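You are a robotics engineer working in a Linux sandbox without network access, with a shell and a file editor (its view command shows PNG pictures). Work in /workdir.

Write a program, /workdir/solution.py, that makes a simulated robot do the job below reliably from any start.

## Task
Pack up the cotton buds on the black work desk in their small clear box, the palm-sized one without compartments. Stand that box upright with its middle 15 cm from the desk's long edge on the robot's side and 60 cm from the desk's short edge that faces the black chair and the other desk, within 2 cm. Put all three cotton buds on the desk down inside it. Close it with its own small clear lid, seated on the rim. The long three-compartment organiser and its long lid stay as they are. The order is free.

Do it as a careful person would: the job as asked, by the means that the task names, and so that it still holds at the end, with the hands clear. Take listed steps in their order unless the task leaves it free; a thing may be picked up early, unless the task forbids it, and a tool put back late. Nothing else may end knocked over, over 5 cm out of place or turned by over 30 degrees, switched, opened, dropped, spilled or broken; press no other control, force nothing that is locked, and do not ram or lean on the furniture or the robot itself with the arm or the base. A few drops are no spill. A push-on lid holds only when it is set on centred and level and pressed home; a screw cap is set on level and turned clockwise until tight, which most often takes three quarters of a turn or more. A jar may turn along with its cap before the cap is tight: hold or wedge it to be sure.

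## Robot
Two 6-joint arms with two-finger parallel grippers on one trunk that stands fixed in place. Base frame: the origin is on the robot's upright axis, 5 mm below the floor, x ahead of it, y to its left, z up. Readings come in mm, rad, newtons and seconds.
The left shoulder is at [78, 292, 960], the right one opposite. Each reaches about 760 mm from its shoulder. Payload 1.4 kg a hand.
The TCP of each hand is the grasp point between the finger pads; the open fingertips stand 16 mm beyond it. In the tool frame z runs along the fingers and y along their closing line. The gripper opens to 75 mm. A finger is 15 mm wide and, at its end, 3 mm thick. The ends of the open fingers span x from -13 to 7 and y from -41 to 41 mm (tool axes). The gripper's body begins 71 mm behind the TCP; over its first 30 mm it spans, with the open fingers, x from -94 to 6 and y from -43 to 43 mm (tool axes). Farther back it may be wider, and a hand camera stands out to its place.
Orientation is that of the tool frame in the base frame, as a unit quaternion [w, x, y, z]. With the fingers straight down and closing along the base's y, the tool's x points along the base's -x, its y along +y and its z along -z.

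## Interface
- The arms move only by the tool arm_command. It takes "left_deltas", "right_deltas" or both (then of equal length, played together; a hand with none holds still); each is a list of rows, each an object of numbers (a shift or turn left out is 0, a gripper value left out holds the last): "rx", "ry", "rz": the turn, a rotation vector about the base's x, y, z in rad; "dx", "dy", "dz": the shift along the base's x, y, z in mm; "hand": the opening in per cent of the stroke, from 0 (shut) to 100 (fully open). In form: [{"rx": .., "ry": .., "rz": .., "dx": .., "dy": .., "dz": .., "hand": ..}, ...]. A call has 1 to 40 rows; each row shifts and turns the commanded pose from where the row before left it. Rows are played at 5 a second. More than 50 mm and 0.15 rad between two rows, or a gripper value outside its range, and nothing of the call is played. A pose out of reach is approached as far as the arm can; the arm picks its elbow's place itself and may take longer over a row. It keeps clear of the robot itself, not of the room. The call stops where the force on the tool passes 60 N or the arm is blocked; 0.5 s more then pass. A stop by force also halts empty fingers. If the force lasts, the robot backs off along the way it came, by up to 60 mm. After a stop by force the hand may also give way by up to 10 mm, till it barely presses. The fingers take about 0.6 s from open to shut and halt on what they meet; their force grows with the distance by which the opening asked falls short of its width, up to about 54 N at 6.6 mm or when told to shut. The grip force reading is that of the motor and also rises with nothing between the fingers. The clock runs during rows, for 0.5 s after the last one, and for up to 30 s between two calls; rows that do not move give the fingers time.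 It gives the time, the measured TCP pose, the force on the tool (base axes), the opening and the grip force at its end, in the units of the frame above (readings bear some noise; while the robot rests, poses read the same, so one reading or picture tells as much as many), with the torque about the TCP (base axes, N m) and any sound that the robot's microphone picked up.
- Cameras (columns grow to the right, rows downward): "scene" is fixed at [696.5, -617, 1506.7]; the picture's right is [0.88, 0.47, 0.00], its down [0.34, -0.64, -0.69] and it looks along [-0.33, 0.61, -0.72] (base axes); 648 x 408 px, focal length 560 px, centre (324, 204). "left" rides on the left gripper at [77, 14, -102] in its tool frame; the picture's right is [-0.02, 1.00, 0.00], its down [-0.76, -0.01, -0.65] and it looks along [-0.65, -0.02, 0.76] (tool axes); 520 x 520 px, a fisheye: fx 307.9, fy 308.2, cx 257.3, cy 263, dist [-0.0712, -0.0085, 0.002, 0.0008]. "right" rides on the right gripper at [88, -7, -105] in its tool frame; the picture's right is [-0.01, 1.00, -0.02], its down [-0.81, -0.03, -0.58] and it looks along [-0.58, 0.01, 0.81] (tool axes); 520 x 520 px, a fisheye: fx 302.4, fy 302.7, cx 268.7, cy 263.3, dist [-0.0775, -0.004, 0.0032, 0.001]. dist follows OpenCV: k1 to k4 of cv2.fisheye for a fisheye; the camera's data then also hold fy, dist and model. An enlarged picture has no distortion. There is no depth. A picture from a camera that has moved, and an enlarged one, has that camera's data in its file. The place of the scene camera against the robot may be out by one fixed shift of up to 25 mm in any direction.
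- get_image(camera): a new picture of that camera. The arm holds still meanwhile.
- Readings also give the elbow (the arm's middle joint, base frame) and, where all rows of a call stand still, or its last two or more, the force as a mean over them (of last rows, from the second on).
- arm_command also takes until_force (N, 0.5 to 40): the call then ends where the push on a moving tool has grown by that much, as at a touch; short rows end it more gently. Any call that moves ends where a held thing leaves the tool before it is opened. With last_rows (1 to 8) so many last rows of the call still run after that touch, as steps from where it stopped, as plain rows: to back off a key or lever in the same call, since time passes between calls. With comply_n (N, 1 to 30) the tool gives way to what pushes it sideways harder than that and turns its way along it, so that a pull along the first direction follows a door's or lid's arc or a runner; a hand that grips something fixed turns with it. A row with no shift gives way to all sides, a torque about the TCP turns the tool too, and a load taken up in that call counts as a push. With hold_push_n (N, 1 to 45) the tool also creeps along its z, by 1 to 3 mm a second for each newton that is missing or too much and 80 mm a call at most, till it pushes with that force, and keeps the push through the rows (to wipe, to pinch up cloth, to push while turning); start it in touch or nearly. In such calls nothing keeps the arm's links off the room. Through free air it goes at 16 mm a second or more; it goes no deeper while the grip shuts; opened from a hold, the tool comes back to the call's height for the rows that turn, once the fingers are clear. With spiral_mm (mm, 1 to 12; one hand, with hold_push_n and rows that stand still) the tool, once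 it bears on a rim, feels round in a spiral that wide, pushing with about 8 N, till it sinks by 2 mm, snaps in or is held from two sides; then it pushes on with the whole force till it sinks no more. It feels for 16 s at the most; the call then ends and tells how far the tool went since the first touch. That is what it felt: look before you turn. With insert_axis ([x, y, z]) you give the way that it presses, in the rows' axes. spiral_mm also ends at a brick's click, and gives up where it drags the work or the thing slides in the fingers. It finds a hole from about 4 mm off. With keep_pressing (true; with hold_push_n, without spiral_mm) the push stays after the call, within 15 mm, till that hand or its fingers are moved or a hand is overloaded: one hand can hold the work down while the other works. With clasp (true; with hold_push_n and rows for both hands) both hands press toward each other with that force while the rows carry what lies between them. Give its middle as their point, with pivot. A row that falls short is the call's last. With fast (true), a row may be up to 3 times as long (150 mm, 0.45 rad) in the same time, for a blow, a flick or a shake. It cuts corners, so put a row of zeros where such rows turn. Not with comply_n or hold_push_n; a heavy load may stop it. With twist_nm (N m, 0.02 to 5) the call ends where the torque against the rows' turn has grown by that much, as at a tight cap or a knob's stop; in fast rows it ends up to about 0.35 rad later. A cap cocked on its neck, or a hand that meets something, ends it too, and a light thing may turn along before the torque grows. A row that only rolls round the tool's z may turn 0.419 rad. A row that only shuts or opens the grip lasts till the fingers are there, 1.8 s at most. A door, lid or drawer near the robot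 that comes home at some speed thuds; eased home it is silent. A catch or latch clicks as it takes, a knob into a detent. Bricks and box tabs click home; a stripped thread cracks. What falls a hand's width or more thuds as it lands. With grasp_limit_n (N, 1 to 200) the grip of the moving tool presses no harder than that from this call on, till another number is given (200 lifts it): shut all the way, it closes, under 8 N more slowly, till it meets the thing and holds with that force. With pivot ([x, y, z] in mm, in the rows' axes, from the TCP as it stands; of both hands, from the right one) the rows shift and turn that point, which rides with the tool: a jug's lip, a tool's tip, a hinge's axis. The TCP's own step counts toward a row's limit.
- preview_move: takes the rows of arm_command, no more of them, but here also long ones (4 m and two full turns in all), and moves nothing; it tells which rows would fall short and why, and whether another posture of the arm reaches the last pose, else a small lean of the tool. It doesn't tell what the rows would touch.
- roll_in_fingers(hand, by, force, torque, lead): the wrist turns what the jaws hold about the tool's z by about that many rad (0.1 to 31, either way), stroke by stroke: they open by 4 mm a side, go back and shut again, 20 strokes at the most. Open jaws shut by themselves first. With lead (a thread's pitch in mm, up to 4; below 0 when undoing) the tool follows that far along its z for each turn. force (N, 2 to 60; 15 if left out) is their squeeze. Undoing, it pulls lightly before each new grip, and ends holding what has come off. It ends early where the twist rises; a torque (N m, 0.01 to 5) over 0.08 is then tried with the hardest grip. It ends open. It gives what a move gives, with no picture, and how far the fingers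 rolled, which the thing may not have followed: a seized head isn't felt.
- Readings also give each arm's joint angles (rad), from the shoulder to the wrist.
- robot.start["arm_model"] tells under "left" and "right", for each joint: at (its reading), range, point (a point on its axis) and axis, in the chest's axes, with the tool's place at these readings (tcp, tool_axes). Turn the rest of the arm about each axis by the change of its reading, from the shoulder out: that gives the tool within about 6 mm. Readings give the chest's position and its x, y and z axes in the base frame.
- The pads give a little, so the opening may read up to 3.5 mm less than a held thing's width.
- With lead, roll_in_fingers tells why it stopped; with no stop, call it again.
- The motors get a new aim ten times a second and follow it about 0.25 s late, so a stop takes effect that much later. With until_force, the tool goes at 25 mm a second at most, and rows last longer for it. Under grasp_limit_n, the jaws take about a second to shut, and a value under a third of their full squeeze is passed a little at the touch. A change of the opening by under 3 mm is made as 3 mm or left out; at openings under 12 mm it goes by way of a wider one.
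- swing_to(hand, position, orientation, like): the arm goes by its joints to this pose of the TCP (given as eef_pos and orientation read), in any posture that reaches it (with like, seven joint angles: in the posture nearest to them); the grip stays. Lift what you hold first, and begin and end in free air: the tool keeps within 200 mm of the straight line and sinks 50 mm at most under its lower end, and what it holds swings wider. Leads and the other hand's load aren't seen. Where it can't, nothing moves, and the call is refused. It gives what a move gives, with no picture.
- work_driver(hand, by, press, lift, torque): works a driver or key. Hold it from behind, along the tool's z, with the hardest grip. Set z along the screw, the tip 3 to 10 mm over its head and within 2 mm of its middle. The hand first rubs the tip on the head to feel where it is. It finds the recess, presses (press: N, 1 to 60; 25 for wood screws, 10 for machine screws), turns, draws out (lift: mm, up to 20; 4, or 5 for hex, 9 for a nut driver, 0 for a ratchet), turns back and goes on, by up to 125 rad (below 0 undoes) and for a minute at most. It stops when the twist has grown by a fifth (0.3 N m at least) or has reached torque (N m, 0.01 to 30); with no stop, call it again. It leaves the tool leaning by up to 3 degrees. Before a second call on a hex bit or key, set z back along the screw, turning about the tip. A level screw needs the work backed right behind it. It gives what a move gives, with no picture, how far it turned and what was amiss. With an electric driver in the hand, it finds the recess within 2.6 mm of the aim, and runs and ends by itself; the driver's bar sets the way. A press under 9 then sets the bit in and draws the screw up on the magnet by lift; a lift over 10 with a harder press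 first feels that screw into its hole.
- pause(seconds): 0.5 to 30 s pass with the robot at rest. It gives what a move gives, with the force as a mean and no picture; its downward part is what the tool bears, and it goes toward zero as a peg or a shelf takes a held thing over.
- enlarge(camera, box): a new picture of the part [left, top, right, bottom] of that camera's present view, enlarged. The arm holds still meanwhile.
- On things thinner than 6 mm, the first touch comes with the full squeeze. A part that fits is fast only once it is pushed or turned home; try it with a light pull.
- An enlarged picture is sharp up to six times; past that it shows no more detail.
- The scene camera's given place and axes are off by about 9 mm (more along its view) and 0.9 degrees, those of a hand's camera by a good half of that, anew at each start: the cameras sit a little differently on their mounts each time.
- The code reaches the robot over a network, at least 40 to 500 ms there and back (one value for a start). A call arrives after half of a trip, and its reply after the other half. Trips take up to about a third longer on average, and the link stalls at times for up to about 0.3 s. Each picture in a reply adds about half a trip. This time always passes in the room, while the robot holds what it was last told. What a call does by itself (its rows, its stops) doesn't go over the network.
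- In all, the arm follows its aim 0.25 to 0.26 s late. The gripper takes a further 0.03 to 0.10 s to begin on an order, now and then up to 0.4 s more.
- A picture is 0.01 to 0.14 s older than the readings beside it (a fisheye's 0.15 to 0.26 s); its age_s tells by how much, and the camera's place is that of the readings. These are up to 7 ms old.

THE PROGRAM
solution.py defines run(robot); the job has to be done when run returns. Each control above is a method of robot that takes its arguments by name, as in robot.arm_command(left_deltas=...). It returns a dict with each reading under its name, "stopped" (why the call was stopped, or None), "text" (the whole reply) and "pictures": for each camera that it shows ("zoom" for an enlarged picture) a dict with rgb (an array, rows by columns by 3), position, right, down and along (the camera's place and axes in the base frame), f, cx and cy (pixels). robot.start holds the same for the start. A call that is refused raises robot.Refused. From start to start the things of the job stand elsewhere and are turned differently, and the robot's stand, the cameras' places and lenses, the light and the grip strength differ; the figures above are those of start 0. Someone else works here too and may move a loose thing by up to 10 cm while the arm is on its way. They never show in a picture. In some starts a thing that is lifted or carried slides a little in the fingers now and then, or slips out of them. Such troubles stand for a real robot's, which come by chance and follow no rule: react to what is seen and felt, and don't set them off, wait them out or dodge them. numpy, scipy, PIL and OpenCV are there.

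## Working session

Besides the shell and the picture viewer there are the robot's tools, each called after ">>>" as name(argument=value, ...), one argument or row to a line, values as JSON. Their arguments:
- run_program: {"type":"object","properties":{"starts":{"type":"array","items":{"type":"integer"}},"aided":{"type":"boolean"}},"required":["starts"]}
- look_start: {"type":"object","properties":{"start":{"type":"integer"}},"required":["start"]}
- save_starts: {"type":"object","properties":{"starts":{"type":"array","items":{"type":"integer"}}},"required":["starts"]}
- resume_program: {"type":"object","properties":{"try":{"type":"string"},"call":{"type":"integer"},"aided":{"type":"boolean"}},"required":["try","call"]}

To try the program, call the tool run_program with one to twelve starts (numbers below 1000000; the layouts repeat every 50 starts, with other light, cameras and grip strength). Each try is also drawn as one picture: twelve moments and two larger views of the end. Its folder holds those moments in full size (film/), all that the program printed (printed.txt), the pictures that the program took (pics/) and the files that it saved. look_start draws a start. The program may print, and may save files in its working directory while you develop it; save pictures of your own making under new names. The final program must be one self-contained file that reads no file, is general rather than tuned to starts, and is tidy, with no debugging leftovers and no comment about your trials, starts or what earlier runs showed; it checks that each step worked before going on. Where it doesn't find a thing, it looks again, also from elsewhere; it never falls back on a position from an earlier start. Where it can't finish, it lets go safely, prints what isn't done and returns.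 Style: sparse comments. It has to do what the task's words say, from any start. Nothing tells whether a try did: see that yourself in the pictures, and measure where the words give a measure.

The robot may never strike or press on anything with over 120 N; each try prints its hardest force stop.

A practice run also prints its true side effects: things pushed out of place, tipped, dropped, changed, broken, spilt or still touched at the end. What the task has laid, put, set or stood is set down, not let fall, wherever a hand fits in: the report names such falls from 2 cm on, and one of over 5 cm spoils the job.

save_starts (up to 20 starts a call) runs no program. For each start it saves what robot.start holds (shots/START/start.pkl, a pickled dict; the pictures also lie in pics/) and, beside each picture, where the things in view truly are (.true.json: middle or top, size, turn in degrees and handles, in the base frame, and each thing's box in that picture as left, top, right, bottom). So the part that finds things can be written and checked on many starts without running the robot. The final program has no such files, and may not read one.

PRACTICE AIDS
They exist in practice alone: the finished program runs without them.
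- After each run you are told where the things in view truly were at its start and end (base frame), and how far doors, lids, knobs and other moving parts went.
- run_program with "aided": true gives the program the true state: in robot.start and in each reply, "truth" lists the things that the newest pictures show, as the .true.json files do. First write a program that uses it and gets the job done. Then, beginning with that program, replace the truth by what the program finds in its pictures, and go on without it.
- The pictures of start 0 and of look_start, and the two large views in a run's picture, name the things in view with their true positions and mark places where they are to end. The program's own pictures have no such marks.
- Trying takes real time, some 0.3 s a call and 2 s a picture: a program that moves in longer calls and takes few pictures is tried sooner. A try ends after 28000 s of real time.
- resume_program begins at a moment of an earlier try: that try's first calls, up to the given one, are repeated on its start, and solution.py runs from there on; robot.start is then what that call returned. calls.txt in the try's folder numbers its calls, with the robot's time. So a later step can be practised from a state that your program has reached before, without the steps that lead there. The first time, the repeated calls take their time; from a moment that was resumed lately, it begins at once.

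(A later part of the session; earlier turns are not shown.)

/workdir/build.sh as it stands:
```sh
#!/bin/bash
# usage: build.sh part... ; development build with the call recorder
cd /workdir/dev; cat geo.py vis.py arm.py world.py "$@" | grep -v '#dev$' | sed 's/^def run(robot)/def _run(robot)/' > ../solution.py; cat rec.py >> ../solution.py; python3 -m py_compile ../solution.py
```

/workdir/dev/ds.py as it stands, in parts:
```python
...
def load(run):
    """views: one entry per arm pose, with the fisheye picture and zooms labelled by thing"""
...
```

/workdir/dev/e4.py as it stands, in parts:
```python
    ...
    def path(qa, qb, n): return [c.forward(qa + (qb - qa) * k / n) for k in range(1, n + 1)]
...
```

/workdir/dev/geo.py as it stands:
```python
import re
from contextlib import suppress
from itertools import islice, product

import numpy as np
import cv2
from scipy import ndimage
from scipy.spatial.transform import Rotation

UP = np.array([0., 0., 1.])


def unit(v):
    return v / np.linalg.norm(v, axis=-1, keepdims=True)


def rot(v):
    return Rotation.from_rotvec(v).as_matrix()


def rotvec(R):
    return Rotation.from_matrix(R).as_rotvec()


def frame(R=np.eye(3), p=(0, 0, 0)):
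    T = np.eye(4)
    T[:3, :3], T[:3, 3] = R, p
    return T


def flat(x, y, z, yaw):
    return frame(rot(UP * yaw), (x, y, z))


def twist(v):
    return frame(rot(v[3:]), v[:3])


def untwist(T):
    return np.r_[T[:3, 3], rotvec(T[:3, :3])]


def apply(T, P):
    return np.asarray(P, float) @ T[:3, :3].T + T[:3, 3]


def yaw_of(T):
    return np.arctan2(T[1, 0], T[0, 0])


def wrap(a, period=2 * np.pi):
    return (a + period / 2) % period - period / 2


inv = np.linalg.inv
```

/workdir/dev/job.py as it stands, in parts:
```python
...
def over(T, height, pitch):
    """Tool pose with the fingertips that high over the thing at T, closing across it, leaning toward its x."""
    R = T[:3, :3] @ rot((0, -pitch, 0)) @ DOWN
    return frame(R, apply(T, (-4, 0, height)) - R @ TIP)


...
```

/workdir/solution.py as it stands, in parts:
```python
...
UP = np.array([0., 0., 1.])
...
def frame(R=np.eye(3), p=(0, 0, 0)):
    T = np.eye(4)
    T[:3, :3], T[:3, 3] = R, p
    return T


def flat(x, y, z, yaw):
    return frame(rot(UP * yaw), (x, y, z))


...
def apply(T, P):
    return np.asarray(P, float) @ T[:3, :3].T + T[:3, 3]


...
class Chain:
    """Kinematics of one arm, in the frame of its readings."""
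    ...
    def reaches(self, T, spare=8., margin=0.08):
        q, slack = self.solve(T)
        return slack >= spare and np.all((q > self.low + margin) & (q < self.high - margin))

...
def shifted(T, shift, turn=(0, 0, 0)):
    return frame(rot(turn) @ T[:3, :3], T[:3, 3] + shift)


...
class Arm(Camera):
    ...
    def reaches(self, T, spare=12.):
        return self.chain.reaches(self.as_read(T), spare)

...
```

```bash
cd /workdir && cat dev/world.py dev/e22.py dev/stop.py dev/x.py dev/rec.py
```

```text
from arm import *  #dev


WORK_ZONE = np.array([(240., -480.), (800., 520.)])
LOOKOUTS = [(450, -250), (450, 0), (450, 250), (620, -150), (620, 100), (600, 330)]
ROLLS = (0., 1.4, -1.4)
GOAL = (150., 600., 0.)
FLOOR, SEATED = 4., 15.


class World:
    """What is known about the desk and the things on it, and how to look for them."""

    def __init__(self, robot):
        self.belief = Belief()
        self.belief.set('desk', 750., [15])
        self.belief.set('corner', (330, -550, 0), (100, 200, 0.1))
        self.arms = self.left, self.right = [Arm(robot, self.belief, name) for name in ('left', 'right')]
        self.scene = Scene(robot, self.belief)
        self.buds, self.packed = [], []
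        self.lid_lifted, self.lid_rest = False, np.eye(4)

    @property
    def desk(self):
        return self.belief['desk'][0]

    def place(self, name):
        x, y, yaw = self.belief[name]
        return flat(x, y, self.desk, yaw) @ (self.lid_rest if name == 'lid' else np.eye(4))

    def assume(self, shell, T, doubt=30.):
        self.belief.set(shell.name, (*T[:2, 3], yaw_of(T)), (doubt, doubt, doubt / 60))

    def nearest(self, P):
        return min(self.arms, key=lambda arm: arm.distance(P))

    def move(self, arm, T, opening=None, within=None):
        """Moves an empty hand clear over all things, with the other arm out of the way."""
        (self.left if arm is self.right else self.right).park()
        far = np.linalg.norm(T[:2, 3] - arm.pose[:2, 3]) > 200
        arm.go(T, self.desk + (130 if far else 65), opening, within)

    def peer(self, P, distance, roll=0., arm=None):
        """Brings a hand camera over P and returns its arm, or None if that is out of reach."""
        arm = arm or self.nearest(P)
        T = arm.vantage(np.array([P[0], P[1], self.desk]), distance, roll)
        if T is None:
            return None
        self.move(arm, T, STROKE)
        return arm

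    def lookouts(self, near=None):
        """Yields one camera after another, each set to see a part of the desk."""
        for roll in ROLLS[:2] if near is not None else ():
            if arm := self.peer(near, 320, roll):
                yield arm
        for arm in self.arms:
            arm.park()
        yield self.scene
        for roll, P in product(ROLLS, np.array(LOOKOUTS)):
            if arm := self.peer(P, 330, roll):
                yield arm

    def chart(self, camera, z, step):
        view = camera.look()
        radius = 1000 if camera is self.scene else 330
        return Map(view, z, *np.clip([view.eye[:2] - radius, view.eye[:2] + radius], *WORK_ZONE), step)

    def take_in(self, camera, shell, view, T, info, score):
        """Corrects the belief with the pose T that was fitted in the view, unless the two disagree."""
        floor = np.diag(np.square([.25, .25, .4, .005, .005, .003])) * max(1, 1 + 30 * (0.7 - score)) ** 2
        root = np.linalg.cholesky(inv(inv(info + 1e-6 * np.eye(6)) + floor)).T
        back = inv(T) @ view.T
        return self.belief.update(camera.states + [shell.name, 'desk'],
                                  lambda: root @ untwist(back @ inv(camera.eye()) @ self.place(shell.name)), 5)

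    def sight(self, camera, shell, reach=15., view=None, unknown=False):
        """Looks for the shell within reach (mm) of its believed place and corrects the belief."""
        T = self.place(shell.name)
        view = view or camera.look(apply(T, shell.points), reach + 6)
        if view is None:
            return False
        heights = (0, SEATED + 1) if shell is LID and self.lid_lifted else (0,)
        fits = [recognise(view, shell, flat(*T[:2, 3], self.desk + h, yaw_of(T)), reach) for h in heights]
        if not any(fits):
            dbg('see', camera.name, shell.name, 'NOT')
            return False
        S, info, score = max(filter(None, fits), key=lambda fit: fit[2])
        rest = inv(flat(*S[:2, 3], self.desk, yaw_of(S))) @ S
        raised = len(heights) > 1 and rest[2, 3] > 6
        dbg('see', camera.name, shell.name, score, (S - T)[:2, 3], untwist(rest)[2:5] * (1, 57, 57))
        if shell is LID and is_speckled(view, S):
            return False
        if (unknown or len(heights) > 1) and not raised and not tells_apart(view, shell, S, score):
            return False
        if shell is LID:
            self.lid_rest = rest if raised else np.eye(4)
        if raised or S[:2, 0] @ T[:2, 0] < 0 or not self.take_in(camera, shell, view, S, info, score):
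            dbg('   moved', self.belief.misfit)
            self.assume(shell, S)
            if not raised and not self.take_in(camera, shell, view, S, info, score):
                self.assume(shell, T)
                return False
        dbg('   misfit', self.belief.misfit, 'err', err(self, shell))
        return True

    def inspect(self, shell, distance, reach, arm=None, unknown=False):
        """Tries to sight the shell from several sides; returns the arm that saw it, or None."""
        P = self.place(shell.name)[:3, 3]
        arms = (self.peer(P, distance, roll, arm) for roll in ROLLS)
        return next((a for a in arms if a and self.sight(a, shell, reach, unknown=unknown)), None)

    def find(self, shell):
        """Searches the desk for the shell till a hand's camera confirms it."""
        near = self.place(shell.name)[:3, 3] if shell.name in self.belief else None
        refuted = []
        for camera in self.lookouts(near):
            for score, T in match_shell(self.chart(camera, self.desk, 2.5), shell, 4):
                dbg('cand', camera.name, shell.name, score, T[:2, 3], np.degrees(yaw_of(T)))
                if score > 0.5 and sum(np.linalg.norm(T[:2, 3] - P) < 35 for P in refuted) < 2:
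                    self.assume(shell, T, 50)
                    if self.inspect(shell, 280, 55, unknown=True):
                        return
                    refuted.append(T[:2, 3])
        raise GiveUp(f'the {shell.name} was not found')

    def locate(self, shell, arm=None):
        """Takes a close look at the shell, after a search if it is gone. Returns the arm that looks at it."""
        if seer := self.inspect(shell, 190, 22, arm):
            return seer
        self.find(shell)
        if seer := self.inspect(shell, 190, 22) or self.inspect(shell, 280, 22):
            return seer
        raise Setback(f'the {shell.name} was lost from sight')

    def study(self, arm, shell):
        """Sees the shell from several sides, which also calibrates the arm."""
        views = zip((0., 1.2, -1.2, 0.), (260, 200, 200, 170), (50, 30, 30, 15))
        return sum(bool(self.peer(self.place(shell.name)[:3, 3], distance, roll, arm)) and self.sight(arm, shell, reach)
                   for roll, distance, reach in views) >= 2

    def sight_edge(self, arm, view, axis, P, reach):
        """Takes in the desk's long (axis 0) or short (1) edge, if it shows within reach of where it is expected."""
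        m = Map(view, self.desk, P[:2] - 120 - reach, P[:2] + 120 + reach, 2.)
        local = apply(inv(self.place('corner')), m.P)
        allowed = abs(local[..., axis]) < reach
        if axis:
            allowed &= abs(local[..., 0] - 120) < 110
        points = find_edge(m, axis, allowed)
        if points is None:
            dbg('no edge', axis)
            return False
        rays = (points - view.eye) @ view.T[:3, :3]

        def residual():
            eye = inv(self.place('corner')) @ arm.eye()
            d = rays @ eye[:3, :3].T
            return (eye[axis, 3] - d[:, axis] * eye[2, 3] / d[:, 2]) / 2
        ok = self.belief.update(arm.states + ['corner', 'desk'], residual, 5)
        dbg('edge', axis, ok, self.belief.misfit, 'goal err', err(self, None))
        return ok

    def measure_desk(self):
        """Finds the desk's corner on the chair's side, then its edges abreast of the goal."""
        arm = self.right
        for y, roll in product((-470, -580, -360), ROLLS):
            P = np.array([380., y])
            if self.peer(P, 330, roll, arm):
                view = arm.look()
                if self.sight_edge(arm, view, 0, P, 130) and self.sight_edge(arm, view, 1, P, 200):
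                    break
        else:
            raise GiveUp("the desk's corner was not found")
        for axis, spot in ((1, (GOAL[0], 0, 0)), (0, (0, GOAL[1] - 100, 0))):
            P = apply(self.place('corner'), spot)
            if not any(self.peer(P, 220, roll, arm) and self.sight_edge(arm, arm.look(), axis, P, 50) for roll in ROLLS):
                raise GiveUp("the desk's edges could not be measured")

    @property
    def goal(self):
        return apply(self.place('corner'), GOAL)

    def sight_bud(self, camera, T, reach):
        """Pose of the loose bud within reach (mm) of T, or None."""
        T = flat(*T[:2, 3], self.desk + 2, yaw_of(T))
        view = camera.look(apply(T, BUD_ENDS), reach + 22)
        if view is None:
            return None
        m = Map(view, T[2, 3], T[:2, 3] - 60 - reach, T[:2, 3] + 60 + reach, 1.5)
        guesses = sorted((S for _, S in match_buds(m, 3)), key=lambda S: np.linalg.norm(S - T))
        for S in guesses + [T]:
            fit_bud.dbg = ''
            S, score = fit_bud(view, S)
            dbg('bud', camera.name, score, fit_bud.dbg, buderr(apply(S, BUD_ENDS)))
            if score > 0.3 and BOX.gap(self.place('box'), [S[:3, 3]]) > 0:
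                return S
        return None

    def find_buds(self, count, near=None):
        """Searches till that many buds are known to lie outside the box."""
        def is_new(T):
            return all(np.linalg.norm((T - B)[:2, 3]) > (30 if abs(T[:2, 0] @ B[:2, 0]) > 0.95 else 12) for B in self.buds)
        for camera in self.lookouts(near):
            if camera is self.scene:
                self.sight(camera, BOX, 55)
            for score, T in match_buds(self.chart(camera, self.desk + 2, 1.5)):
                if score > 0.25 and is_new(T) and BOX.gap(self.place('box'), [T[:3, 3]]) > 0:
                    dbg('budcand', score, T[:2, 3])
                    T = self.sight_bud(camera, T, 8)
                    if T is not None and is_new(T):
                        self.buds.append(T)
                    if len(self.buds) >= count:
                        return

    def look_inside(self, arm):
        box = self.place('box')
        return [inv(box) @ T for T in buds_within(arm.look(apply(box, BOX.points), 4), shifted(box, (FLOOR + 2) * UP))]

    def count_packed(self, arm=None):
        """Looks into the box and notes the buds that lie down in it. Returns those that stick out."""
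        arm = self.locate(BOX, arm)
        buds = self.look_inside(arm)
        for roll in ROLLS[1:]:
            if len(buds) < len(self.packed) and self.peer(self.place('box')[:3, 3], 190, roll, arm) and self.sight(arm, BOX):
                buds = max(buds, self.look_inside(arm), key=len)
        inside = [np.all(abs(apply(T, BUD_ENDS)[:, :2]) < BOX.size[:2] / 2 - 0.5) for T in buds]
        self.packed = [self.place('box') @ T for T, ok in zip(buds, inside) if ok]
        dbg('PACKED', inside, [untwist(T)[[0, 1, 5]] for T in buds]); show('cotton bud', 'cotton bud box')
        return [self.place('box') @ T for T, ok in zip(buds, inside) if not ok]

    def lie_of_lid(self, arm):
        """How far the lid's highest corner stands above its seat, and the sides toward which it slopes down."""
        seen = []
        for roll in ROLLS:
            if self.peer(self.place('lid')[:3, 3], 190, roll, arm) and self.sight(arm, LID, 6) and self.lid_rest[2, 3]:
                lid = self.place('lid')
                heights = apply(lid, LID.footprint)[:, 2] - self.desk
                seen.append((heights.max() - min(SEATED, heights.min() + 0.5), *lid[:3, 2]))
        if len(seen) < 2:
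            raise Setback('the lid was lost from sight')
        gap, *normal = np.median(seen, axis=0)
        dbg('LIE', np.array(seen)[:, 0], np.array(normal) * 57)
        sides = [rot(UP * (yaw_of(lid) + k * np.pi / 2))[:, 0] for k in (1, 3, 0, 2)]
        return gap, [side for side in sides if side @ normal > 0.03]
def nudge2(self, side, arm, runup=70, steps=(55, 55), h=11, lean=0.25):
    lid = self.place('lid')
    P = np.r_[lid[:2, 3], self.desk + h] + side * (LID.size[:2] @ abs(side @ lid[:3, :2]) / 2 + runup)
    across = arm.facing(flat(*P, np.arctan2(side[0], -side[1])))
    for pitch in np.arange(0.1, 0.65, 0.1):
        R = rot(lean * np.cross(UP, side)) @ over(across, 0, pitch)[:3, :3]
        start = frame(R, P - R @ TIP)
        if arm.reaches(start) and arm.reaches(shifted(start, -sum(steps) * side)):
            break
    self.move(arm, start, 0, within=2.5)
    way = [shifted(arm.aim, -side * s) for s in np.cumsum(steps)]
    arm.play(way + way[-1:], fast=True)
    z = apply(arm.pose, TIP)[2] - self.desk
    arm.shift(22 * side + 8 * UP, 5)
    arm.shift(40 * UP)
    self.assume(LID, shifted(lid, -(sum(steps) - runup) * side))
    self.locate(LID)
    say(self, 'NUDGE', round(z))
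def lifttest(self, arm):
    self.take(LID, arm, 0.1)
    arm.lift(15)
    say(self, 'LIFT', truth('cotton bud box')[0]['centre'])
def state(self, tag, arm):
    rel(self, tag); B, Ld = truth('cotton bud box')[0], truth('cotton bud box lid')[0]
    d = np.subtract(Ld['centre'], B['centre']); a = np.radians(B['tilt'])
    print(tag, B['centre'], 'tilts', B['tilt'], Ld['tilt'], 'foot', B['foot_top_z'][0], 'rel', (rot((0, -a, 0)) @ d).round(1), arm.force.round(), arm.width)
@once
def trial(self, arm):
    grasp = self.take(LID, arm, 0.7)
    arm.grip(0, 25)
    arm.shift(np.array([-110., 20, 3]))
    arm.shift(np.array([15., 0, 0]))
    arm.aim = arm.reading
    state(self, 'held', arm)
    T = arm.pose @ grasp; side = -T[:3, 0]
    edge = apply(arm.aim @ grasp, (44, 0, -16)); start = arm.aim
    way = [shifted(frame(p=edge), 0, a * np.cross(side, UP)) @ frame(p=-edge) @ start for a in np.arange(0, 1.03, 0.06)]
    arm.play(way + way[-1:])
    state(self, 'tilted', arm)
    for k in range(4):
        w = arm.strained(-7 * UP - 6 * side, 3)
        arm.play(w + w[-1:]); way += w
        state(self, 'pressed', arm)
    arm.play(way[::-1])
    state(self, 'back', arm)
    self.let_go(arm, STROKE)
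    state(self, 'free', arm)
Job.lie_of_lid = trial
class Done(BaseException): pass
_run0 = _run
def _run(robot):
    try: _run0(robot)
    except Done: pass
def once(f):
    def g(*a):
        try: f(*a)
        except Setback as e: print('SETBACK', e)
        raise Done
    return g
def say(job, tag, *a):
    rel(job, tag); print(_OUT[-1].split('belief')[0].replace('. ', ' ').replace('.0', ''), *a)
NAMES = {'box': 'cotton bud box', 'lid': 'cotton bud box lid', 'closed box': 'cotton bud box lid'}
def tpose(name, k=0):
    t = truth(name)[k]
    return flat(*t['centre'][:2], t['foot_top_z'][0], np.radians(t['yaw']))
def show(*names):
    for n in names or ('cotton bud box', 'cotton bud box lid'):
        for t in truth(n): dbg('TRUE', n[7:], t['centre'], t['yaw'], t['tilt'], t['foot_top_z'])
def true_goal():
    t = truth('work desk')[0]; a = np.radians(t['yaw']); u = np.array([np.cos(a), np.sin(a)]); v = np.array([-u[1], u[0]])
    return np.array(t['top'][:2]) + u * (t['size'][0] / 2 - 600) - v * (t['size'][1] / 2 - 150)
def err(w, shell):
    if not truth('work desk'): return ''
    if shell is None: return w.goal[:2] - true_goal()
    if not truth(NAMES[shell.name]): return ''
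    T = tpose(NAMES[shell.name]); P = w.place(shell.name)
    return np.r_[(P - T)[:3, 3], np.degrees(wrap(yaw_of(P) - yaw_of(T), np.pi))]
def buderr(ends):
    if ends is None or not truth('cotton bud'): return ''
    return min((ends.mean(axis=0)[:2] - t['centre'][:2] for t in truth('cotton bud')), key=np.linalg.norm)
def verdict(job):
    if not truth('work desk'): return
    job.scene.look(); B, Ld = truth('cotton bud box')[0], truth('cotton bud box lid')[0]; T = tpose('cotton bud box')
    n = sum(BOX.gap(T, [t['centre']]) == 0 for t in truth('cotton bud'))
    print('VERDICT goal', (T[:2, 3] - true_goal()).round(), 'buds', n, 'lid', np.subtract(Ld['centre'], B['centre']), Ld['tilt'], 'setbacks', sum('SETBACK' in l for l in _OUT), 'sets', sum('] ON' in l for l in _OUT), 'presses', sum('] PRESS' in l for l in _OUT))
def rel(job, tag):
    if not truth('work desk'): return
    uv = View(job.scene.lens, job.scene.eye()).project(job.place('lid')[:3, 3])
    job.scene.robot.enlarge(camera='scene', box=np.clip(np.r_[uv - 45, uv + 45], 0, (648, 408) * 2).astype(int).tolist())
    for c in ('left', 'right'):
        if sum('cotton bud box' in t['name'] for t in LOG[-1][2]['truth']) < 2: job.scene.robot.get_image(camera=c)
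    B, Ld = truth('cotton bud box')[0], truth('cotton bud box lid')[0]
    dbg('REL', tag, 'box', B['centre'][:2], B['yaw'], 'lid', np.subtract(Ld['centre'], B['centre']), wrap(Ld['yaw'] - B['yaw'], 180), 'tilt', Ld['tilt'], np.subtract(Ld['foot_top_z'], B['foot_top_z'][0]), 'belief', (job.place('lid')[:2, 3] - Ld['centre'][:2]).round())


import pickle as _pickle, os as _os
LOG = []
_OUT = []
VIEWS = []
def dbg(*a):
    np.set_printoptions(precision=2, suppress=True, linewidth=200)
    _OUT.append('[%d] ' % (len(LOG) - 1) + ' '.join(str(round(float(v), 2)) if isinstance(v, (float, np.floating)) else str(v) for v in a))
class EndOfLog(BaseException): pass
class Rec:
    def __init__(s, robot, old=()):
        s.r = robot; s.old = old; s.start = old[0][2] if old else robot.start
        s.Refused = robot.Refused if robot else RuntimeError; LOG.append(('start', {}, s.start))
    def __getattr__(s, n):
        def f(**k):
            if len(LOG) < len(s.old):
                m, _, out = s.old[len(LOG)]
                if m != n: dbg('REPLAY DIFFERS', n, m); raise EndOfLog
            elif s.r is None: raise EndOfLog
            else: out = getattr(s.r, n)(**k)
            LOG.append((n, k, out))
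            if out.get('stopped'): dbg('STOP', out['stopped'])
            if 'out of reach' in out['text']: dbg('REACH', [l for l in out['text'].split('\n') if 'out of reach' in l][0][:260])
            return out
        return f
def truth(name):
    for n, k, r in LOG[::-1]:
        t = [t for t in r.get('truth', []) if t['name'] == name]
        if t: return t
    return []
def offline(name):
    del LOG[:], _OUT[:], VIEWS[:]
    try: _run(Rec(None, _pickle.load(open('/workdir/runs/%s/log.pkl' % name, 'rb'))))
    except EndOfLog: pass
    return _OUT
def run(robot):
    old = ()
    if robot.start['t'] > 0.5:
        name, call = open('/workdir/resume.txt').read().split()
        old = _pickle.load(open('/workdir/runs/%s/log.pkl' % name, 'rb'))[:int(call) + 1]
    try: _run(Rec(robot, old))
    finally:
        _pickle.dump(LOG, open('log.pkl', 'wb')); _pickle.dump(dict(VIEWS), open('views.pkl', 'wb')); open('dbg.txt', 'w').write('\n'.join(_OUT) + '\n')
```

```bash
cd /workdir && cat dev/vis.py; cat tmp/rel.sh tmp/seg.sh tmp/ed.py; cat resume.txt; ls runs | tail -20; df -h /workdir | tail -1
```

```text
from geo import *  #dev


def camera_frame(pic):
    u, _, vt = np.linalg.svd(np.column_stack([pic['right'], pic['down'], pic['along']]))
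    return frame(u @ vt, pic['position'])


class View:
    """A picture and the pose T of the camera that took it."""

    def __init__(self, pic, T):
        self.pic, self.T = pic, T
        self.rgb = np.asarray(pic['rgb'], np.float32)
        self.grey = self.rgb.mean(axis=2)
        self.fisheye = pic.get('model') == 'fisheye'
        self.focal = np.array([pic['f'], pic.get('fy', pic['f'])])
        self.centre = np.array([pic['cx'], pic['cy']])

    @property
    def eye(self):
        return self.T[:3, 3]

    def _bend(self, angle):
        return angle * np.polyval(list(self.pic['dist'][::-1]) + [1], angle ** 2)

    def project(self, P):
        c = (np.asarray(P, float) - self.eye) @ self.T[:3, :3]
        xy, z = c[..., :2], c[..., 2:]
        if self.fisheye:
            r = np.linalg.norm(xy, axis=-1, keepdims=True) + 1e-9
            xy = xy / r * self._bend(np.minimum(np.arctan2(r, z), 1.4))
        else:
            xy = xy / np.maximum(z, 1e-3)
        return xy * self.focal + self.centre

    def rays(self, uv):
        xy = (np.asarray(uv, float) - self.centre) / self.focal
        r = np.linalg.norm(xy, axis=-1, keepdims=True) + 1e-9
        angles = np.linspace(0, 1.4, 400)
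        a = np.interp(r, self._bend(angles), angles) if self.fisheye else np.arctan(r)
        return np.concatenate([xy / r * np.sin(a), np.cos(a)], axis=-1) @ self.T[:3, :3].T

    def inside(self, uv, margin=2):
        h, w = self.grey.shape
        ok = np.all((uv >= margin) & (uv <= np.array([w, h]) - 1 - margin), axis=-1)
        if self.fisheye:
            ok &= np.linalg.norm((uv - self.centre) / self.focal, axis=-1) < 0.9
        return ok

    def pixel_mm(self, P):
        return np.linalg.norm(P - self.eye) / self.focal[0]

    def sample(self, P, image, blur_mm=0.):
        """Picture values at a 2-D grid of points, and which of them are in sight."""
        uv = self.project(P)
        sigma = blur_mm / self.pixel_mm(P.reshape(-1, 3).mean(axis=0))
        if sigma > 0.5:
            image = cv2.GaussianBlur(image, (0, 0), sigma)
        pix = np.clip(uv, -9, 9999).astype(np.float32)
        values = cv2.remap(image, pix, None, cv2.INTER_LINEAR, borderMode=cv2.BORDER_REPLICATE)
        return values, self.inside(uv)


def ring(length, width, radius, z):
    points = []
    for k, (sx, sy) in enumerate(((1, 1), (-1, 1), (-1, -1), (1, -1))):
        a = (k + np.linspace(0, 1, 5)) * np.pi / 2
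        points.append(np.c_[sx * (length / 2 - radius) + radius * np.cos(a),
                            sy * (width / 2 - radius) + radius * np.sin(a), np.full(5, z)])
    return np.vstack(points)


class Shell:
    """Outer shape of the box or lid: rounded rectangles stacked over the middle of its foot."""

    def __init__(self, name, size, rings):
        self.name, self.size = name, np.array(size, float)
        self.points = np.vstack([ring(*r) for r in rings])
        self.footprint = np.array(list(product(*np.linspace(-self.size[:2], self.size[:2], 7).T / 2, [0])))

    def gap(self, T, points):
        """Level distance from the shell at T to the nearest of the points."""
        outside = abs(apply(inv(T), points)[:, :2]) - self.size[:2] / 2
        return np.linalg.norm(np.maximum(outside, 0), axis=1).min(initial=999)


BOX = Shell('box', (88, 60, 20), [(85.6, 57.6, 2.8, 0), (88, 60, 4, 1.2), (88, 60, 4, 18.8), (85.6, 57.6, 2.8, 20)])
LID = Shell('lid', (95, 67, 9), [(92.7, 64.9, 4.2, 0), (94.7, 66.9, 5.2, 0.7), (94.7, 66.9, 5.2, 6.3),
                                 (93.1, 65.3, 4.4, 8.2), (89.4, 61.6, 2.5, 9)])


def outline(shell, T, eye, spacing=1.5):
    """Points on the silhouette as seen from eye, with its tangents and outward normals."""
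    P = apply(T, shell.points)
    w = unit(P.mean(axis=0) - eye)
    u = unit(np.cross(w, T[:3, 0] + 0.3 * T[:3, 1]))
    rel = (P - eye) @ np.column_stack([u, np.cross(w, u), w])
    hull = P[cv2.convexHull(np.float32(1e3 * rel[:, :2] / rel[:, 2:]), returnPoints=False)[:, 0]]
    hull = np.vstack([hull, hull[:1]])
    arc = np.r_[0, np.cumsum(np.linalg.norm(np.diff(hull, axis=0), axis=1))]
    s = np.arange(spacing / 2, arc[-1], spacing)
    k = np.searchsorted(arc, s) - 1
    tangent = unit(hull[k + 1] - hull[k])
    X = hull[k] + tangent * (s - arc[k])[:, None]
    normal = unit(np.cross(tangent, X - eye))
    return X, tangent, normal * np.sign(np.sum(normal * (X - P.mean(axis=0)), axis=1))[:, None]


class Map:
    """A picture laid flat on the plane at height z; rows run along y, columns along x."""

    def __init__(self, view, z, lo, hi, step):
        self.view, self.z, self.lo, self.step = view, z, np.array(lo, float), step
        x, y = np.meshgrid(np.arange(lo[0], hi[0], step), np.arange(lo[1], hi[1], step))
        self.P = np.dstack([x, y, np.full_like(x, z, float)])
        self.rgb, self.valid = view.sample(self.P, view.rgb, 0.45 * step)
        self.grey = self.rgb.mean(axis=2)

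    def at(self, image, xy):
        pix = ((xy - self.lo) / self.step).astype(np.float32)
        return cv2.remap(image, pix, None, cv2.INTER_LINEAR)


def stroke(length, angle):
    """Kernel that averages along a line through its middle."""
    n = int(length / 2) + 2
    x, y = np.meshgrid(np.arange(-n, n + 1.), np.arange(-n, n + 1.))
    along, across = x * np.cos(angle) + y * np.sin(angle), y * np.cos(angle) - x * np.sin(angle)
    k = np.clip(1 - abs(across), 0, 1) * np.clip(length / 2 - abs(along), 0, 1)
    return np.float32(k / k.sum())


def peaks(score, radius, count, least):
    rows, cols = np.nonzero((score == ndimage.maximum_filter(score, int(2 * radius) + 1)) & (score > least))
    order = np.argsort(-score[rows, cols])[:count]
    return list(zip(rows[order], cols[order]))


def match_shell(m, shell, count=3, yaws=np.radians(np.arange(0, 180, 3))):
    """Rough poses at which all four sides of the shell lie on edges of the map, best first."""
    level = np.log(cv2.GaussianBlur(m.grey, (0, 0), 0.8) + 15)
    gx, gy = (cv2.Sobel(level, cv2.CV_32F, a, 1 - a, scale=1 / 8) for a in (1, 0))
    known = cv2.erode(np.uint8(m.valid), np.ones((5, 5))) > 0
    strength = np.hypot(gx, gy) + 1e-6
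    weight = np.tanh(strength / 0.03)
    eye, xy = m.view.eye, m.P[..., :2]
    lift = (eye[2] - m.z) / (eye[2] - m.z - shell.size[2] + 0.5)
    best, best_yaw = np.zeros_like(gx), np.zeros_like(gx)
    for yaw in yaws:
        sides = []
        for k in range(4):
            a = yaw + k * np.pi / 2
            n = np.array([np.cos(a), np.sin(a)])
            inward = -(gx * n[0] + gy * n[1]) / strength
            edge = np.where(known, weight * inward ** 8 * np.where(inward > 0, 1, 0.4), 0.2).astype(np.float32)
            line = cv2.filter2D(edge, -1, stroke((shell.size[1 - k % 2] - 8) / m.step, a + np.pi / 2))
            foot = xy + n * (shell.size[k % 2] / 2 - 0.5)
            top = eye[:2] + (foot - eye[:2]) * lift
            sides.append(m.at(line, np.where(((top - foot) @ n > 0)[..., None], top, foot)))
        score = np.prod(np.maximum(sides, 0) + 0.1, axis=0) ** 0.25 - 0.1
        best_yaw[score > best] = yaw
        best = np.maximum(best, score)
    return [(best[p], flat(*m.P[p], best_yaw[p])) for p in peaks(best * m.valid, 12 / m.step, count, 0.25)]


def edge_evidence(view, X, tangent, normal, reach):
    """For each silhouette point: how much each offset along its normal looks like the outermost edge."""
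    pixel = view.pixel_mm(X.mean(axis=0))
    sigma = max(0.3, 0.7 * pixel)
    ds = sigma / 3
    s = np.arange(-reach - 1, reach + 4, ds)
    P = X[:, None] + s[:, None] * normal[:, None]
    runs = [view.sample(P + t * tangent[:, None], view.grey, 0.2) for t in np.linspace(-1.2, 1.2, 7)]
    level = np.log(np.mean([r[0] for r in runs], axis=0) + 15)
    seen = runs[3][1][:, abs(s) < reach + 1].all(axis=1)
    rise = -ndimage.gaussian_filter1d(level, 3, axis=1, order=1, mode='nearest') * 7.5
    rise = np.where(rise > 0, rise, -0.5 * rise)
    gap, span = 9, max(3, int(2.5 / ds))
    beyond = ndimage.maximum_filter1d(rise, span, axis=1, mode='nearest')
    beyond = ndimage.shift(beyond, (0, -gap - span // 2), order=0, mode='nearest')
    crest = rise / (ndimage.maximum_filter1d(rise, 9, axis=1) + 1e-6)
    evidence = np.tanh(rise / 0.06) * crest ** 4 / (1 + (beyond / 0.07) ** 2)
    keep = abs(s) <= reach
    return s[keep], evidence[:, keep], seen


def fit_shell(view, shell, T, spread=(8, 8, 5, .05, .05, .1)):
    """Refines the pose T on the silhouette. Returns it with its information matrix and a score in 0..1."""
    prior = np.diag(1 / np.square(spread, dtype=float))
    start, pixel = T, view.pixel_mm(T[:3, 3])
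    for width in (2.5, 1.6, 1.0, 0.6, 0.4, 0.3):
        width = max(width, 0.6 * pixel)
        X, tangent, normal = outline(shell, T, view.eye)
        s, evidence, seen = edge_evidence(view, X, tangent, normal, 1 + 2.5 * width)
        n, r = normal @ T[:3, :3], apply(inv(T), X)
        A = np.c_[n, np.cross(r, n)]
        away, step = untwist(inv(start) @ T), np.zeros(6)
        for _ in range(8):
            like = evidence * np.exp(-0.5 * ((s - (A @ step)[:, None]) / width) ** 2)
            support = like.max(axis=1) * seen
            offset = (like ** 2 @ s) / (np.sum(like ** 2, axis=1) + 1e-12)
            w = support / (8 * width ** 2)
            info = A.T @ (A * w[:, None])
            step = np.linalg.solve(info + prior, A.T @ (w * offset) - prior @ away)
        T = T @ twist(step)
    fit_shell.dbg = X, normal, offset - A @ step, support, seen
    return T, info, support.sum() / max(seen.sum(), 0.7 * len(seen))


def recognise(view, shell, T, reach):
    """The best convincing fit of the shell within reach (mm) of T, or None. A wide reach takes in all turns."""
    m = Map(view, T[2, 3], T[:2, 3] - 65 - reach, T[:2, 3] + 65 + reach, 2.)
    yaws = yaw_of(T) + np.radians(np.arange(-90, 90, 3) if reach > 20 else np.arange(-12, 13, 3))
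    fits = []
    for match, S in match_shell(m, shell, 2, yaws) + [(0., T)]:
        fit = fit_shell(view, shell, fit_shell(view, shell, S)[0])
        dbg('   fit', match, fit[2])
        if fit[2] + 0.55 * max(0, match - 0.6) > 0.58:
            fits.append(fit)
    return max(fits, key=lambda fit: fit[2], default=None)


def shows_rim(view, T):
    """Whether the thin bright line of an open box's rim runs round the box pose T."""
    s, ridges = np.arange(-3.6, 3.7, 0.2), []
    for k in range(4):
        x, y = np.meshgrid(BOX.size[k % 2] / 2 - 1.2 + s, np.linspace(-0.4, 0.4, 120) * BOX.size[1 - k % 2])
        grey, _ = view.sample(apply(T @ flat(0, 0, BOX.size[2], k * np.pi / 2), np.dstack([x, y, 0 * x])), view.grey, 0.2)
        level = np.log(grey.reshape(6, 20, -1).mean(axis=1) + 15)
        sides = np.maximum(level[:, s < -1.3].mean(axis=1), level[:, s > 1.3].mean(axis=1))
        ridges.append(level[:, abs(s) < 1].max(axis=1) - sides)
    dbg('   rim', np.median(ridges))
    return np.median(ridges) > 0.06


def tells_apart(view, shell, T, score):
    """Whether both its rim and its silhouette say that the thing at T is this shell and not the other."""
    rival, _, rival_score = recognise(view, LID if shell is BOX else BOX, T, 10) or (T, None, 0.)
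    dbg('   rival', rival_score)
    return rival_score < score + 0.02 and shows_rim(view, T if shell is BOX else rival) == (shell is BOX)


def is_speckled(view, T):
    """Whether dark specks cover the flat thing at T, as on a printed sheet or a filled pouch."""
    grey, _ = view.sample(apply(T, np.dstack(np.meshgrid(np.arange(-32, 32, .5), np.arange(-20, 20, .5), 0.))), view.grey, 0.5)
    specks = cv2.morphologyEx(np.log(grey + 15), cv2.MORPH_BLACKHAT, np.ones((11, 11)))
    return np.median(specks.reshape(5, 16, 8, 16).max(axis=(1, 3))) > 0.2


BUD_LENGTH = 73.
BUD_ENDS = np.array([(-BUD_LENGTH / 2, 0, 0), (BUD_LENGTH / 2, 0, 0)])


def match_buds(m, count=6):
    """Rough poses of bright, thin strokes as long as a bud, best first."""
    level = np.log(m.grey + 25)
    width = 2 * int(5 / m.step) + 1
    disc = cv2.getStructuringElement(cv2.MORPH_ELLIPSE, (width, width))
    ridge = np.tanh(cv2.morphologyEx(level, cv2.MORPH_TOPHAT, disc) / 0.6) * m.valid
    xy = m.P[..., :2]
    best, best_yaw = np.zeros_like(ridge), np.zeros_like(ridge)
    for yaw in np.radians(np.arange(0, 180, 3)):
        u = np.array([np.cos(yaw), np.sin(yaw)])
        line = cv2.filter2D(ridge, -1, stroke(14 / m.step, yaw))
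        on = np.min([m.at(line, xy + u * s) for s in (-26, -13, 0, 13, 26)], axis=0)
        past = np.mean([m.at(line, xy + u * s) for s in (-52, 52)], axis=0)
        beside = np.mean([m.at(line, xy + u * s + u[::-1] * (-t, t)) for s in (-13, 13) for t in (-6, 6)], axis=0)
        score = on - 0.7 * past - beside
        best_yaw[score > best] = yaw
        best = np.maximum(best, score)
    return [(best[p], flat(*m.P[p], best_yaw[p])) for p in peaks(best, 12 / m.step, count, 0.12)]


def patch(view, T, s, t):
    """Brightness and warmth of colour on T's plane, at s along its x (columns) and t along its y (rows)."""
    rgb, seen = view.sample(apply(T, np.dstack(np.meshgrid(s, t, 0.))), view.rgb)
    rgb = cv2.GaussianBlur(rgb, (0, 0), 1.5)
    return rgb.mean(axis=2), np.log((rgb[..., 0] + 15) / (rgb[..., 2] + 15)), seen


def over_ground(strip):
    return np.maximum(strip - np.maximum(np.median(strip[:8], axis=0), np.median(strip[-8:], axis=0)), 0)


def run_through(mask, k):
    labels, _ = ndimage.label(ndimage.binary_closing(mask, np.ones(7)))
    return (labels == labels[k]) & (labels > 0)


def fit_bud(view, T):
    """Pose of the bud that lies near T, on T's plane, and a score in 0..1 for its looks."""
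    s, t = np.arange(-58, 58, 0.25), np.arange(-7, 7.1, 0.25)
    for _ in range(3):
        grey, warmth, seen = patch(view, T, s, t)
        excess = over_ground(np.sqrt(grey))
        height = excess[abs(t) < 4].max(axis=0)
        typical = np.median(height[abs(s) < 25])
        run = run_through(height > 0.33 * typical, len(s) // 2)
        if typical < 0.6 or run.sum() < 160:
            return T, 0.
        mass = np.maximum(excess - 0.4 * height, 0)[:, run] + 1e-9
        slope, offset = np.polyfit(s[run], t @ mass / mass.sum(axis=0), 1)
        a, b = s[run][[0, -1]]
        T = T @ flat((a + b) / 2, offset + slope * (a + b) / 2, 0, np.arctan(slope))
    if not seen[len(t) // 2, (s > a - 2) & (s < b + 2)].all():
        return T, 0.
    width, core = excess.sum(axis=0) / (height + 1e-6), warmth[abs(t) < 0.8].mean(axis=0)
    heads, stick = [abs(s - c) < 2.5 for c in (a + 6.5, b - 6.5)], abs(s - (a + b) / 2) < 15
    thicker = min(width[h].mean() for h in heads) / np.median(width[stick])
    paler = np.median(core[stick]) - max(core[h].mean() for h in heads)
    fit_bud.dbg = b - a, thicker, paler, typical
    marks = (1.4 - abs(b - a - BUD_LENGTH - 2) / 12, (thicker - 1) / 0.3, 0.4 + paler / 0.1)
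    return T, float(np.prod(np.clip(marks, 0, 1)))


def bud_offset(view, T):
    """How far along T's x a bud's near end lies from where it would at T: 0 if only its wooden stick
    stands out from the ground, None without a bud."""
    s, t = np.arange(-62, -8, 0.25), np.arange(-9, 9.1, 0.25)
    grey, warmth, _ = patch(view, T, s, t)
    height, wood = (over_ground(strip)[abs(t) < 5].max(axis=0) for strip in (np.sqrt(grey), warmth))
    typical = np.median(height[s > -22])
    run = run_through(height > 0.4 * typical, np.searchsorted(s, -15))
    dbg('   stick', typical)
    if run.any() and typical > 0.9:
        return s[run][0] + BUD_LENGTH / 2 + 0.7
    return 0. if np.median(wood[s > -22]) > 0.12 else None


def buds_within(view, T):
    """Poses of the buds on the plane T of the box's floor, told by their wooden sticks."""
    s, t = np.arange(-38, 38, 0.3), np.arange(-28, 28, 0.3)
    _, warmth, _ = patch(view, T, s, t)
    wood = np.dstack(np.meshgrid(s, t))[warmth > np.median(warmth) + 0.08]
    left, found = wood, []
    while len(left) > 500 and len(found) < 3:
        votes = []
        for yaw in np.radians(np.arange(-60, 61, 1.5)):
            counts = np.histogram(left @ (-np.sin(yaw), np.cos(yaw)), np.arange(-30, 30, 0.3))[0]
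            counts = np.convolve(counts, np.ones(9), 'same')
            votes.append((counts.max(), yaw, 0.3 * counts.argmax() - 29.85))
        count, yaw, offset = max(votes)
        dbg('   wood', count, np.degrees(yaw), offset)
        if count < 500:
            break
        along, across = rot(UP * yaw)[:2, :2].T
        middle = np.percentile(wood[abs(wood @ across - offset) < 1] @ along, (4, 96)).mean()
        found.append(T @ flat(*(middle * along + offset * across), 0, yaw))
        left = left[abs(left @ across - offset) > 2]
    return found


def find_tip(view, near):
    """Pixel of the end of the dark finger that is expected at near (view and near in the tool's frame)."""
    grey = cv2.GaussianBlur(view.grey, (0, 0), 1.5)
    dark = np.percentile(grey, 4)
    pixel = view.pixel_mm(near)
    size = 2 * int(0.6 / pixel) + 1
    outward = unit(np.diff(view.project([near, near + UP]), axis=0)[0])
    tips = []
    for factor in (1.4, 1.7, 2.0):
        mask = cv2.morphologyEx(np.uint8(grey < dark * factor + 3), cv2.MORPH_OPEN,
                                cv2.getStructuringElement(cv2.MORPH_ELLIPSE, (size, size)))
        labels, count = ndimage.label(mask)
        if not count:
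            continue
        pix = np.argwhere(labels == 1 + np.argmax(np.bincount(labels.ravel())[1:]))[:, ::-1]
        reach = pix @ outward
        end = pix[reach > reach.max() - 1 / pixel].mean(axis=0)
        tips.append(end + outward * (reach.max() - end @ outward))
    return np.median(tips, axis=0) if tips else None


def find_edge(m, axis, allowed):
    """Two points on the straight border where, going up the axis (0: x, 1: y), the wood-coloured floor
    gives way to the grey desk. Only the allowed part of the map counts."""
    smooth = cv2.GaussianBlur(m.rgb, (0, 0), 0.7)
    warmth = np.log((smooth[..., 0] + 4) / (smooth[..., 2] + 4))
    warm = np.clip((warmth - np.percentile(warmth[m.valid], 25) - 0.08) / 0.2, 0, 1)
    warm, valid, allowed, P = (np.moveaxis(a, 1 - axis, 1) for a in (warm, m.valid, allowed, m.P))
    n = int(16 / m.step)
    step = ndimage.correlate1d(warm, np.r_[np.ones(n), -np.ones(n)] / n, axis=1)
    step *= ndimage.minimum_filter1d(valid, 2 * n, axis=1, mode='constant') & allowed
    rows, cols = np.nonzero((step > 0.55) & (step == ndimage.maximum_filter1d(step, 2 * n, axis=1)))
    if len(rows) * m.step < 80:
        return None
    votes = [np.bincount(np.int32((cols - s * rows + 200) / 2)) for s in np.arange(-0.2, 0.2, 0.005)]
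    k = np.argmax([v.max() for v in votes])
    line = (0.005 * k - 0.2, 2 * np.argmax(votes[k]) - 199)
    for tolerance in (2.5, 1.5):
        on = abs(cols - np.polyval(line, rows)) < tolerance
        line = np.polyfit(rows[on], cols[on], 1)
    if on.sum() * m.step < 80:
        return None
    ends = np.percentile(rows[on], (10, 90))
    across = np.eye(3)[axis] * m.step
    return np.array([P[int(r), 0] + across * (np.polyval(line, int(r)) - 0.5) for r in ends])
#!/bin/bash
for d in /workdir/runs/$1_start${2:-*}; do echo "== $(basename $d)"; grep -E "${3:-REL|LIE|HELD|SETBACK|STOP|DRAG|REACH}" $d/dbg.txt | sed 's/  */ /g; s/\.0\b//g; s/\. / /g; s/\.\]/]/g; s/REL //; s/box \[[^]]*\] [-0-9]* //' | cut -c1-130; done
#!/bin/bash
awk -F'[][]' -v a=$2 -v b=$3 '$2>=a && $2<=b' /workdir/runs/$1/dbg.txt | grep -vE "${4:-\] go |misfit|lift|wood}" | sed 's/  */ /g; s/\.0\b//g' | cut -c1-150

def sub(path, pairs):
    s=open(path).read()
    for a,b in pairs:
        assert s.count(a)==1,(path,a,s.count(a))
        s=s.replace(a,b)
    open(path,'w').write(s)
def swap(path,a,b,new):
    s=open(path).read(); i=s.index(a); j=s.index(b,i) if b else len(s); open(path,'w').write(s[:i]+new+s[j:])
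038_start21 190
037_start53
038_start18
038_start19
038_start20
038_start21
038_start22
038_start23
038_start24
038_start26
038_start28
038_start29
039_start21
040_start21
041_start21
042_start26
043_start26
044_start19
045_start21
046_start21
047_start21
/dev/vda        252G  8.8G   73G  11% /
```

```bash
cd /workdir && cat runs/047_start21/printed.txt | head -30; grep -E "REL|LIE|SETBACK|TAKE|PRESS|ON " runs/038_start21/dbg.txt | cut -c1-200 | head -80
```

```text
held [352.0, 131.0, 768.0] tilts 0 3 foot 758.0 rel [-4.  0. 12.] [-2.  1.  3.] 66.7
tilted [386.0, 128.0, 800.0] tilts 57 55 foot 757.0 rel [-3.5  0.  13. ] [-6.  1.  5.] 66.7
pressed [388.0, 129.0, 800.0] tilts 59 55 foot 757.0 rel [-3.1 -1.  12.3] [-6. -1. 10.] 66.7
pressed [389.0, 129.0, 800.0] tilts 58 55 foot 757.0 rel [-0.6 -1.  12.2] [-11.   1.  13.] 66.7
pressed [390.0, 129.0, 800.0] tilts 58 55 foot 758.0 rel [ 0.2  0.  11.7] [-6. -2. 19.] 66.7
pressed [390.0, 129.0, 800.0] tilts 58 55 foot 758.0 rel [ 0.7  0.  12.5] [-10.  -3.  23.] 66.7
back [352.0, 132.0, 769.0] tilts 3 3 foot 756.0 rel [-0.5  0.   9. ] [ 4. -0. -0.] 66.7
free [353.0, 132.0, 768.0] tilts 0 0 foot 758.0 rel [0. 1. 9.] [-0. -0. -2.] 75.0
[71] TAKE box right 0.1 59.8 [ 1.32 -0.56 18.36] [-3.5  0.8  3.7]
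[139] TAKE box left 0.1 59.8 [ 1.61 -0.8  18.44] [-4.1  2.2  2.8]
[168] TAKE lid left 0.1 66.7 [-0.09  0.26 18.28] [-3.   1.3  3.3]
[174] ON [-3.16  3.36 19.9  -0.42 -0.17 -0.23] [ 0.5 -1.4  3.1]
[175] REL ON box [415.0, 154.0] -4.0 lid [-3.  3. 14.] 0.0 tilt 0 [20. 29.] belief [4. 4.]
[178] REL FREE box [415.0, 154.0] -4.0 lid [-4.  4. 14.] 0.0 tilt 6 [14. 34.] belief [5. 3.]
[183] REL NUDGE box [409.0, 114.0] 1.0 lid [-4. -1. 12.] -1.0 tilt 3 [14. 30.] belief [8. 6.]
[188] REL NUDGE box [450.0, 110.0] -3.0 lid [-4.  0. 12.] -1.0 tilt 4 [14. 30.] belief [9. 7.]
[196] LIE [5.9  5.99 6.51] [-3.31 -0.55 56.9 ]
[200] PRESS [ 0.85 -1.01 43.84] [-0.9  0.5  4.8]
[202] REL PRESSED box [450.0, 110.0] -3.0 lid [-4.  0. 12.] -1.0 tilt 3 [14. 29.] belief [3. 4.]
[210] LIE [4.96 5.03 5.63] [-3.2   0.1  56.91]
[215] REL NUDGE box [490.0, 107.0] -5.0 lid [-4.  0. 12.] 0.0 tilt 3 [14. 29.] belief [6. 4.]
[223] LIE [5.67 7.58 4.7 ] [-3.15  0.22 56.91]
[227] PRESS [ 0.5  -0.94 43.35] [-8.   2.8  3.6]
[229] REL PRESSED box [490.0, 107.0] -5.0 lid [-4.  0. 12.] 0.0 tilt 3 [14. 29.] belief [4. 4.]
[237] LIE [5.47 8.74 4.89] [-3.23  0.26 56.91]
[243] TAKE lid left 0.1 66.7 [-0.52  0.04 10.87] [-3.8  1.2  0.2]
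[246] SETBACK the box was moved
[259] LIE [5.6  9.41 5.02] [-3.3   0.21 56.9 ]
[264] REL NUDGE box [530.0, 104.0] -4.0 lid [-3.  0. 12.] 0.0 tilt 3 [14. 29.] belief [7. 2.]
[272] LIE [6.49 4.39 4.94] [-3.05 -0.04 56.92]
[275] PRESS [ 0.3   0.65 45.92] [-12.4   3.9   2.6]
[277] REL PRESSED box [532.0, 103.0] -4.0 lid [-4.  1. 12.] -1.0 tilt 3 [14. 29.] belief [2. 4.]
[285] LIE [6.62 4.49 5.12] [-3.18  0.13 56.91]
[290] REL NUDGE box [575.0, 102.0] -2.0 lid [-4.  1. 12.] -1.0 tilt 3 [14. 29.] belief [3. 1.]
[298] LIE [4.72 3.99 4.83] [-2.56  0.31 56.94]
[302] PRESS [-1.67 -2.08 42.23] [0.7 0.6 3.3]
[304] REL PRESSED box [577.0, 102.0] -2.0 lid [-3.  0. 12.] -1.0 tilt 3 [14. 29.] belief [-0.  4.]
[312] LIE [10.96  4.    5.69] [-3.15  0.08 56.91]
[318] TAKE lid left 0.45 66.7 [-5.15 -0.44 14.23] [-1.6  0.3  1.1]
[321] SETBACK the box was moved
[334] LIE [10.88  4.06  5.66] [-3.23  0.07 56.91]
[339] REL NUDGE box [624.0, 99.0] 0.0 lid [-4.  0. 12.] -1.0 tilt 3 [14. 29.] belief [-2.  3.]
[347] LIE [1.73 6.21 3.17] [-1.88  0.14 56.97]
[350] PRESS [ 0.06 -0.52 46.44] [-14.3   4.4  12.2]
[352] REL PRESSED box [619.0, 102.0] -1.0 lid [-4.  0. 12.] 0.0 tilt 3 [14. 29.] belief [9. 1.]
[360] LIE [2.75 5.06 4.84] [-2.29  0.28 56.95]
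[366] REL NUDGE box [672.0, 101.0] -1.0 lid [-4.  0. 12.] -1.0 tilt 3 [14. 29.] belief [-9.  4.]
[374] LIE [2.69 3.74 2.  ] [-1.45  0.13 56.98]
```

```bash
cd /workdir && ./build.sh x.py job.py && cat > tmp/feas.py <<'E'
import sys,pickle; sys.path.insert(0,'/workdir')
from solution import *
st=pickle.load(open('/workdir/shots/0/start.pkl','rb'))
for name in ('left','right'):
  c=Chain(st['arm_model'][name], st['chest position'])
  print(name,c.low,c.high)
  for yaw in (-1.5,-1,-0.5,0,0.5,1,1.5):
    row=[]
    for sgn in (1,-1):
      ok=[]
      for d in range(260,600,10):
        T=flat(c.base[0]+d,c.base[1],758,yaw)
        start=over(T,14,0.2+0.5*sgn)
        edge=apply(T,(44*sgn,0,0))
        end=shifted(frame(p=edge),0,1.02*sgn*T[:3,1])@frame(p=-edge)@start
        if c.reaches(shifted(start,35*UP),12) and c.reaches(end,12): ok.append(d)
      row.append((min(ok,default=0),max(ok,default=0)))
    print(yaw,row)
E
python3 tmp/feas.py
```

```text
left [-2.58309    -1.53589     0.39013175 -1.53589     0.03491    -2.05949   ] [3.01942 2.05949 3.05433 1.53589 3.10669 2.05949]
-1.5 [(260, 480), (300, 490)]
-1 [(260, 410), (260, 440)]
-0.5 [(260, 350), (260, 390)]
0 [(260, 340), (270, 380)]
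0.5 [(260, 350), (260, 390)]
1 [(260, 410), (260, 440)]
1.5 [(260, 480), (300, 490)]
right [-2.58309    -1.53589     0.39009794 -1.53589     0.03491    -2.05949   ] [3.01942 2.05949 3.05433 1.53589 3.10669 2.05949]
-1.5 [(260, 480), (300, 490)]
-1 [(260, 410), (260, 440)]
-0.5 [(260, 350), (260, 390)]
0 [(260, 340), (270, 380)]
0.5 [(260, 350), (260, 390)]
1 [(260, 410), (260, 440)]
1.5 [(260, 480), (300, 490)]
```

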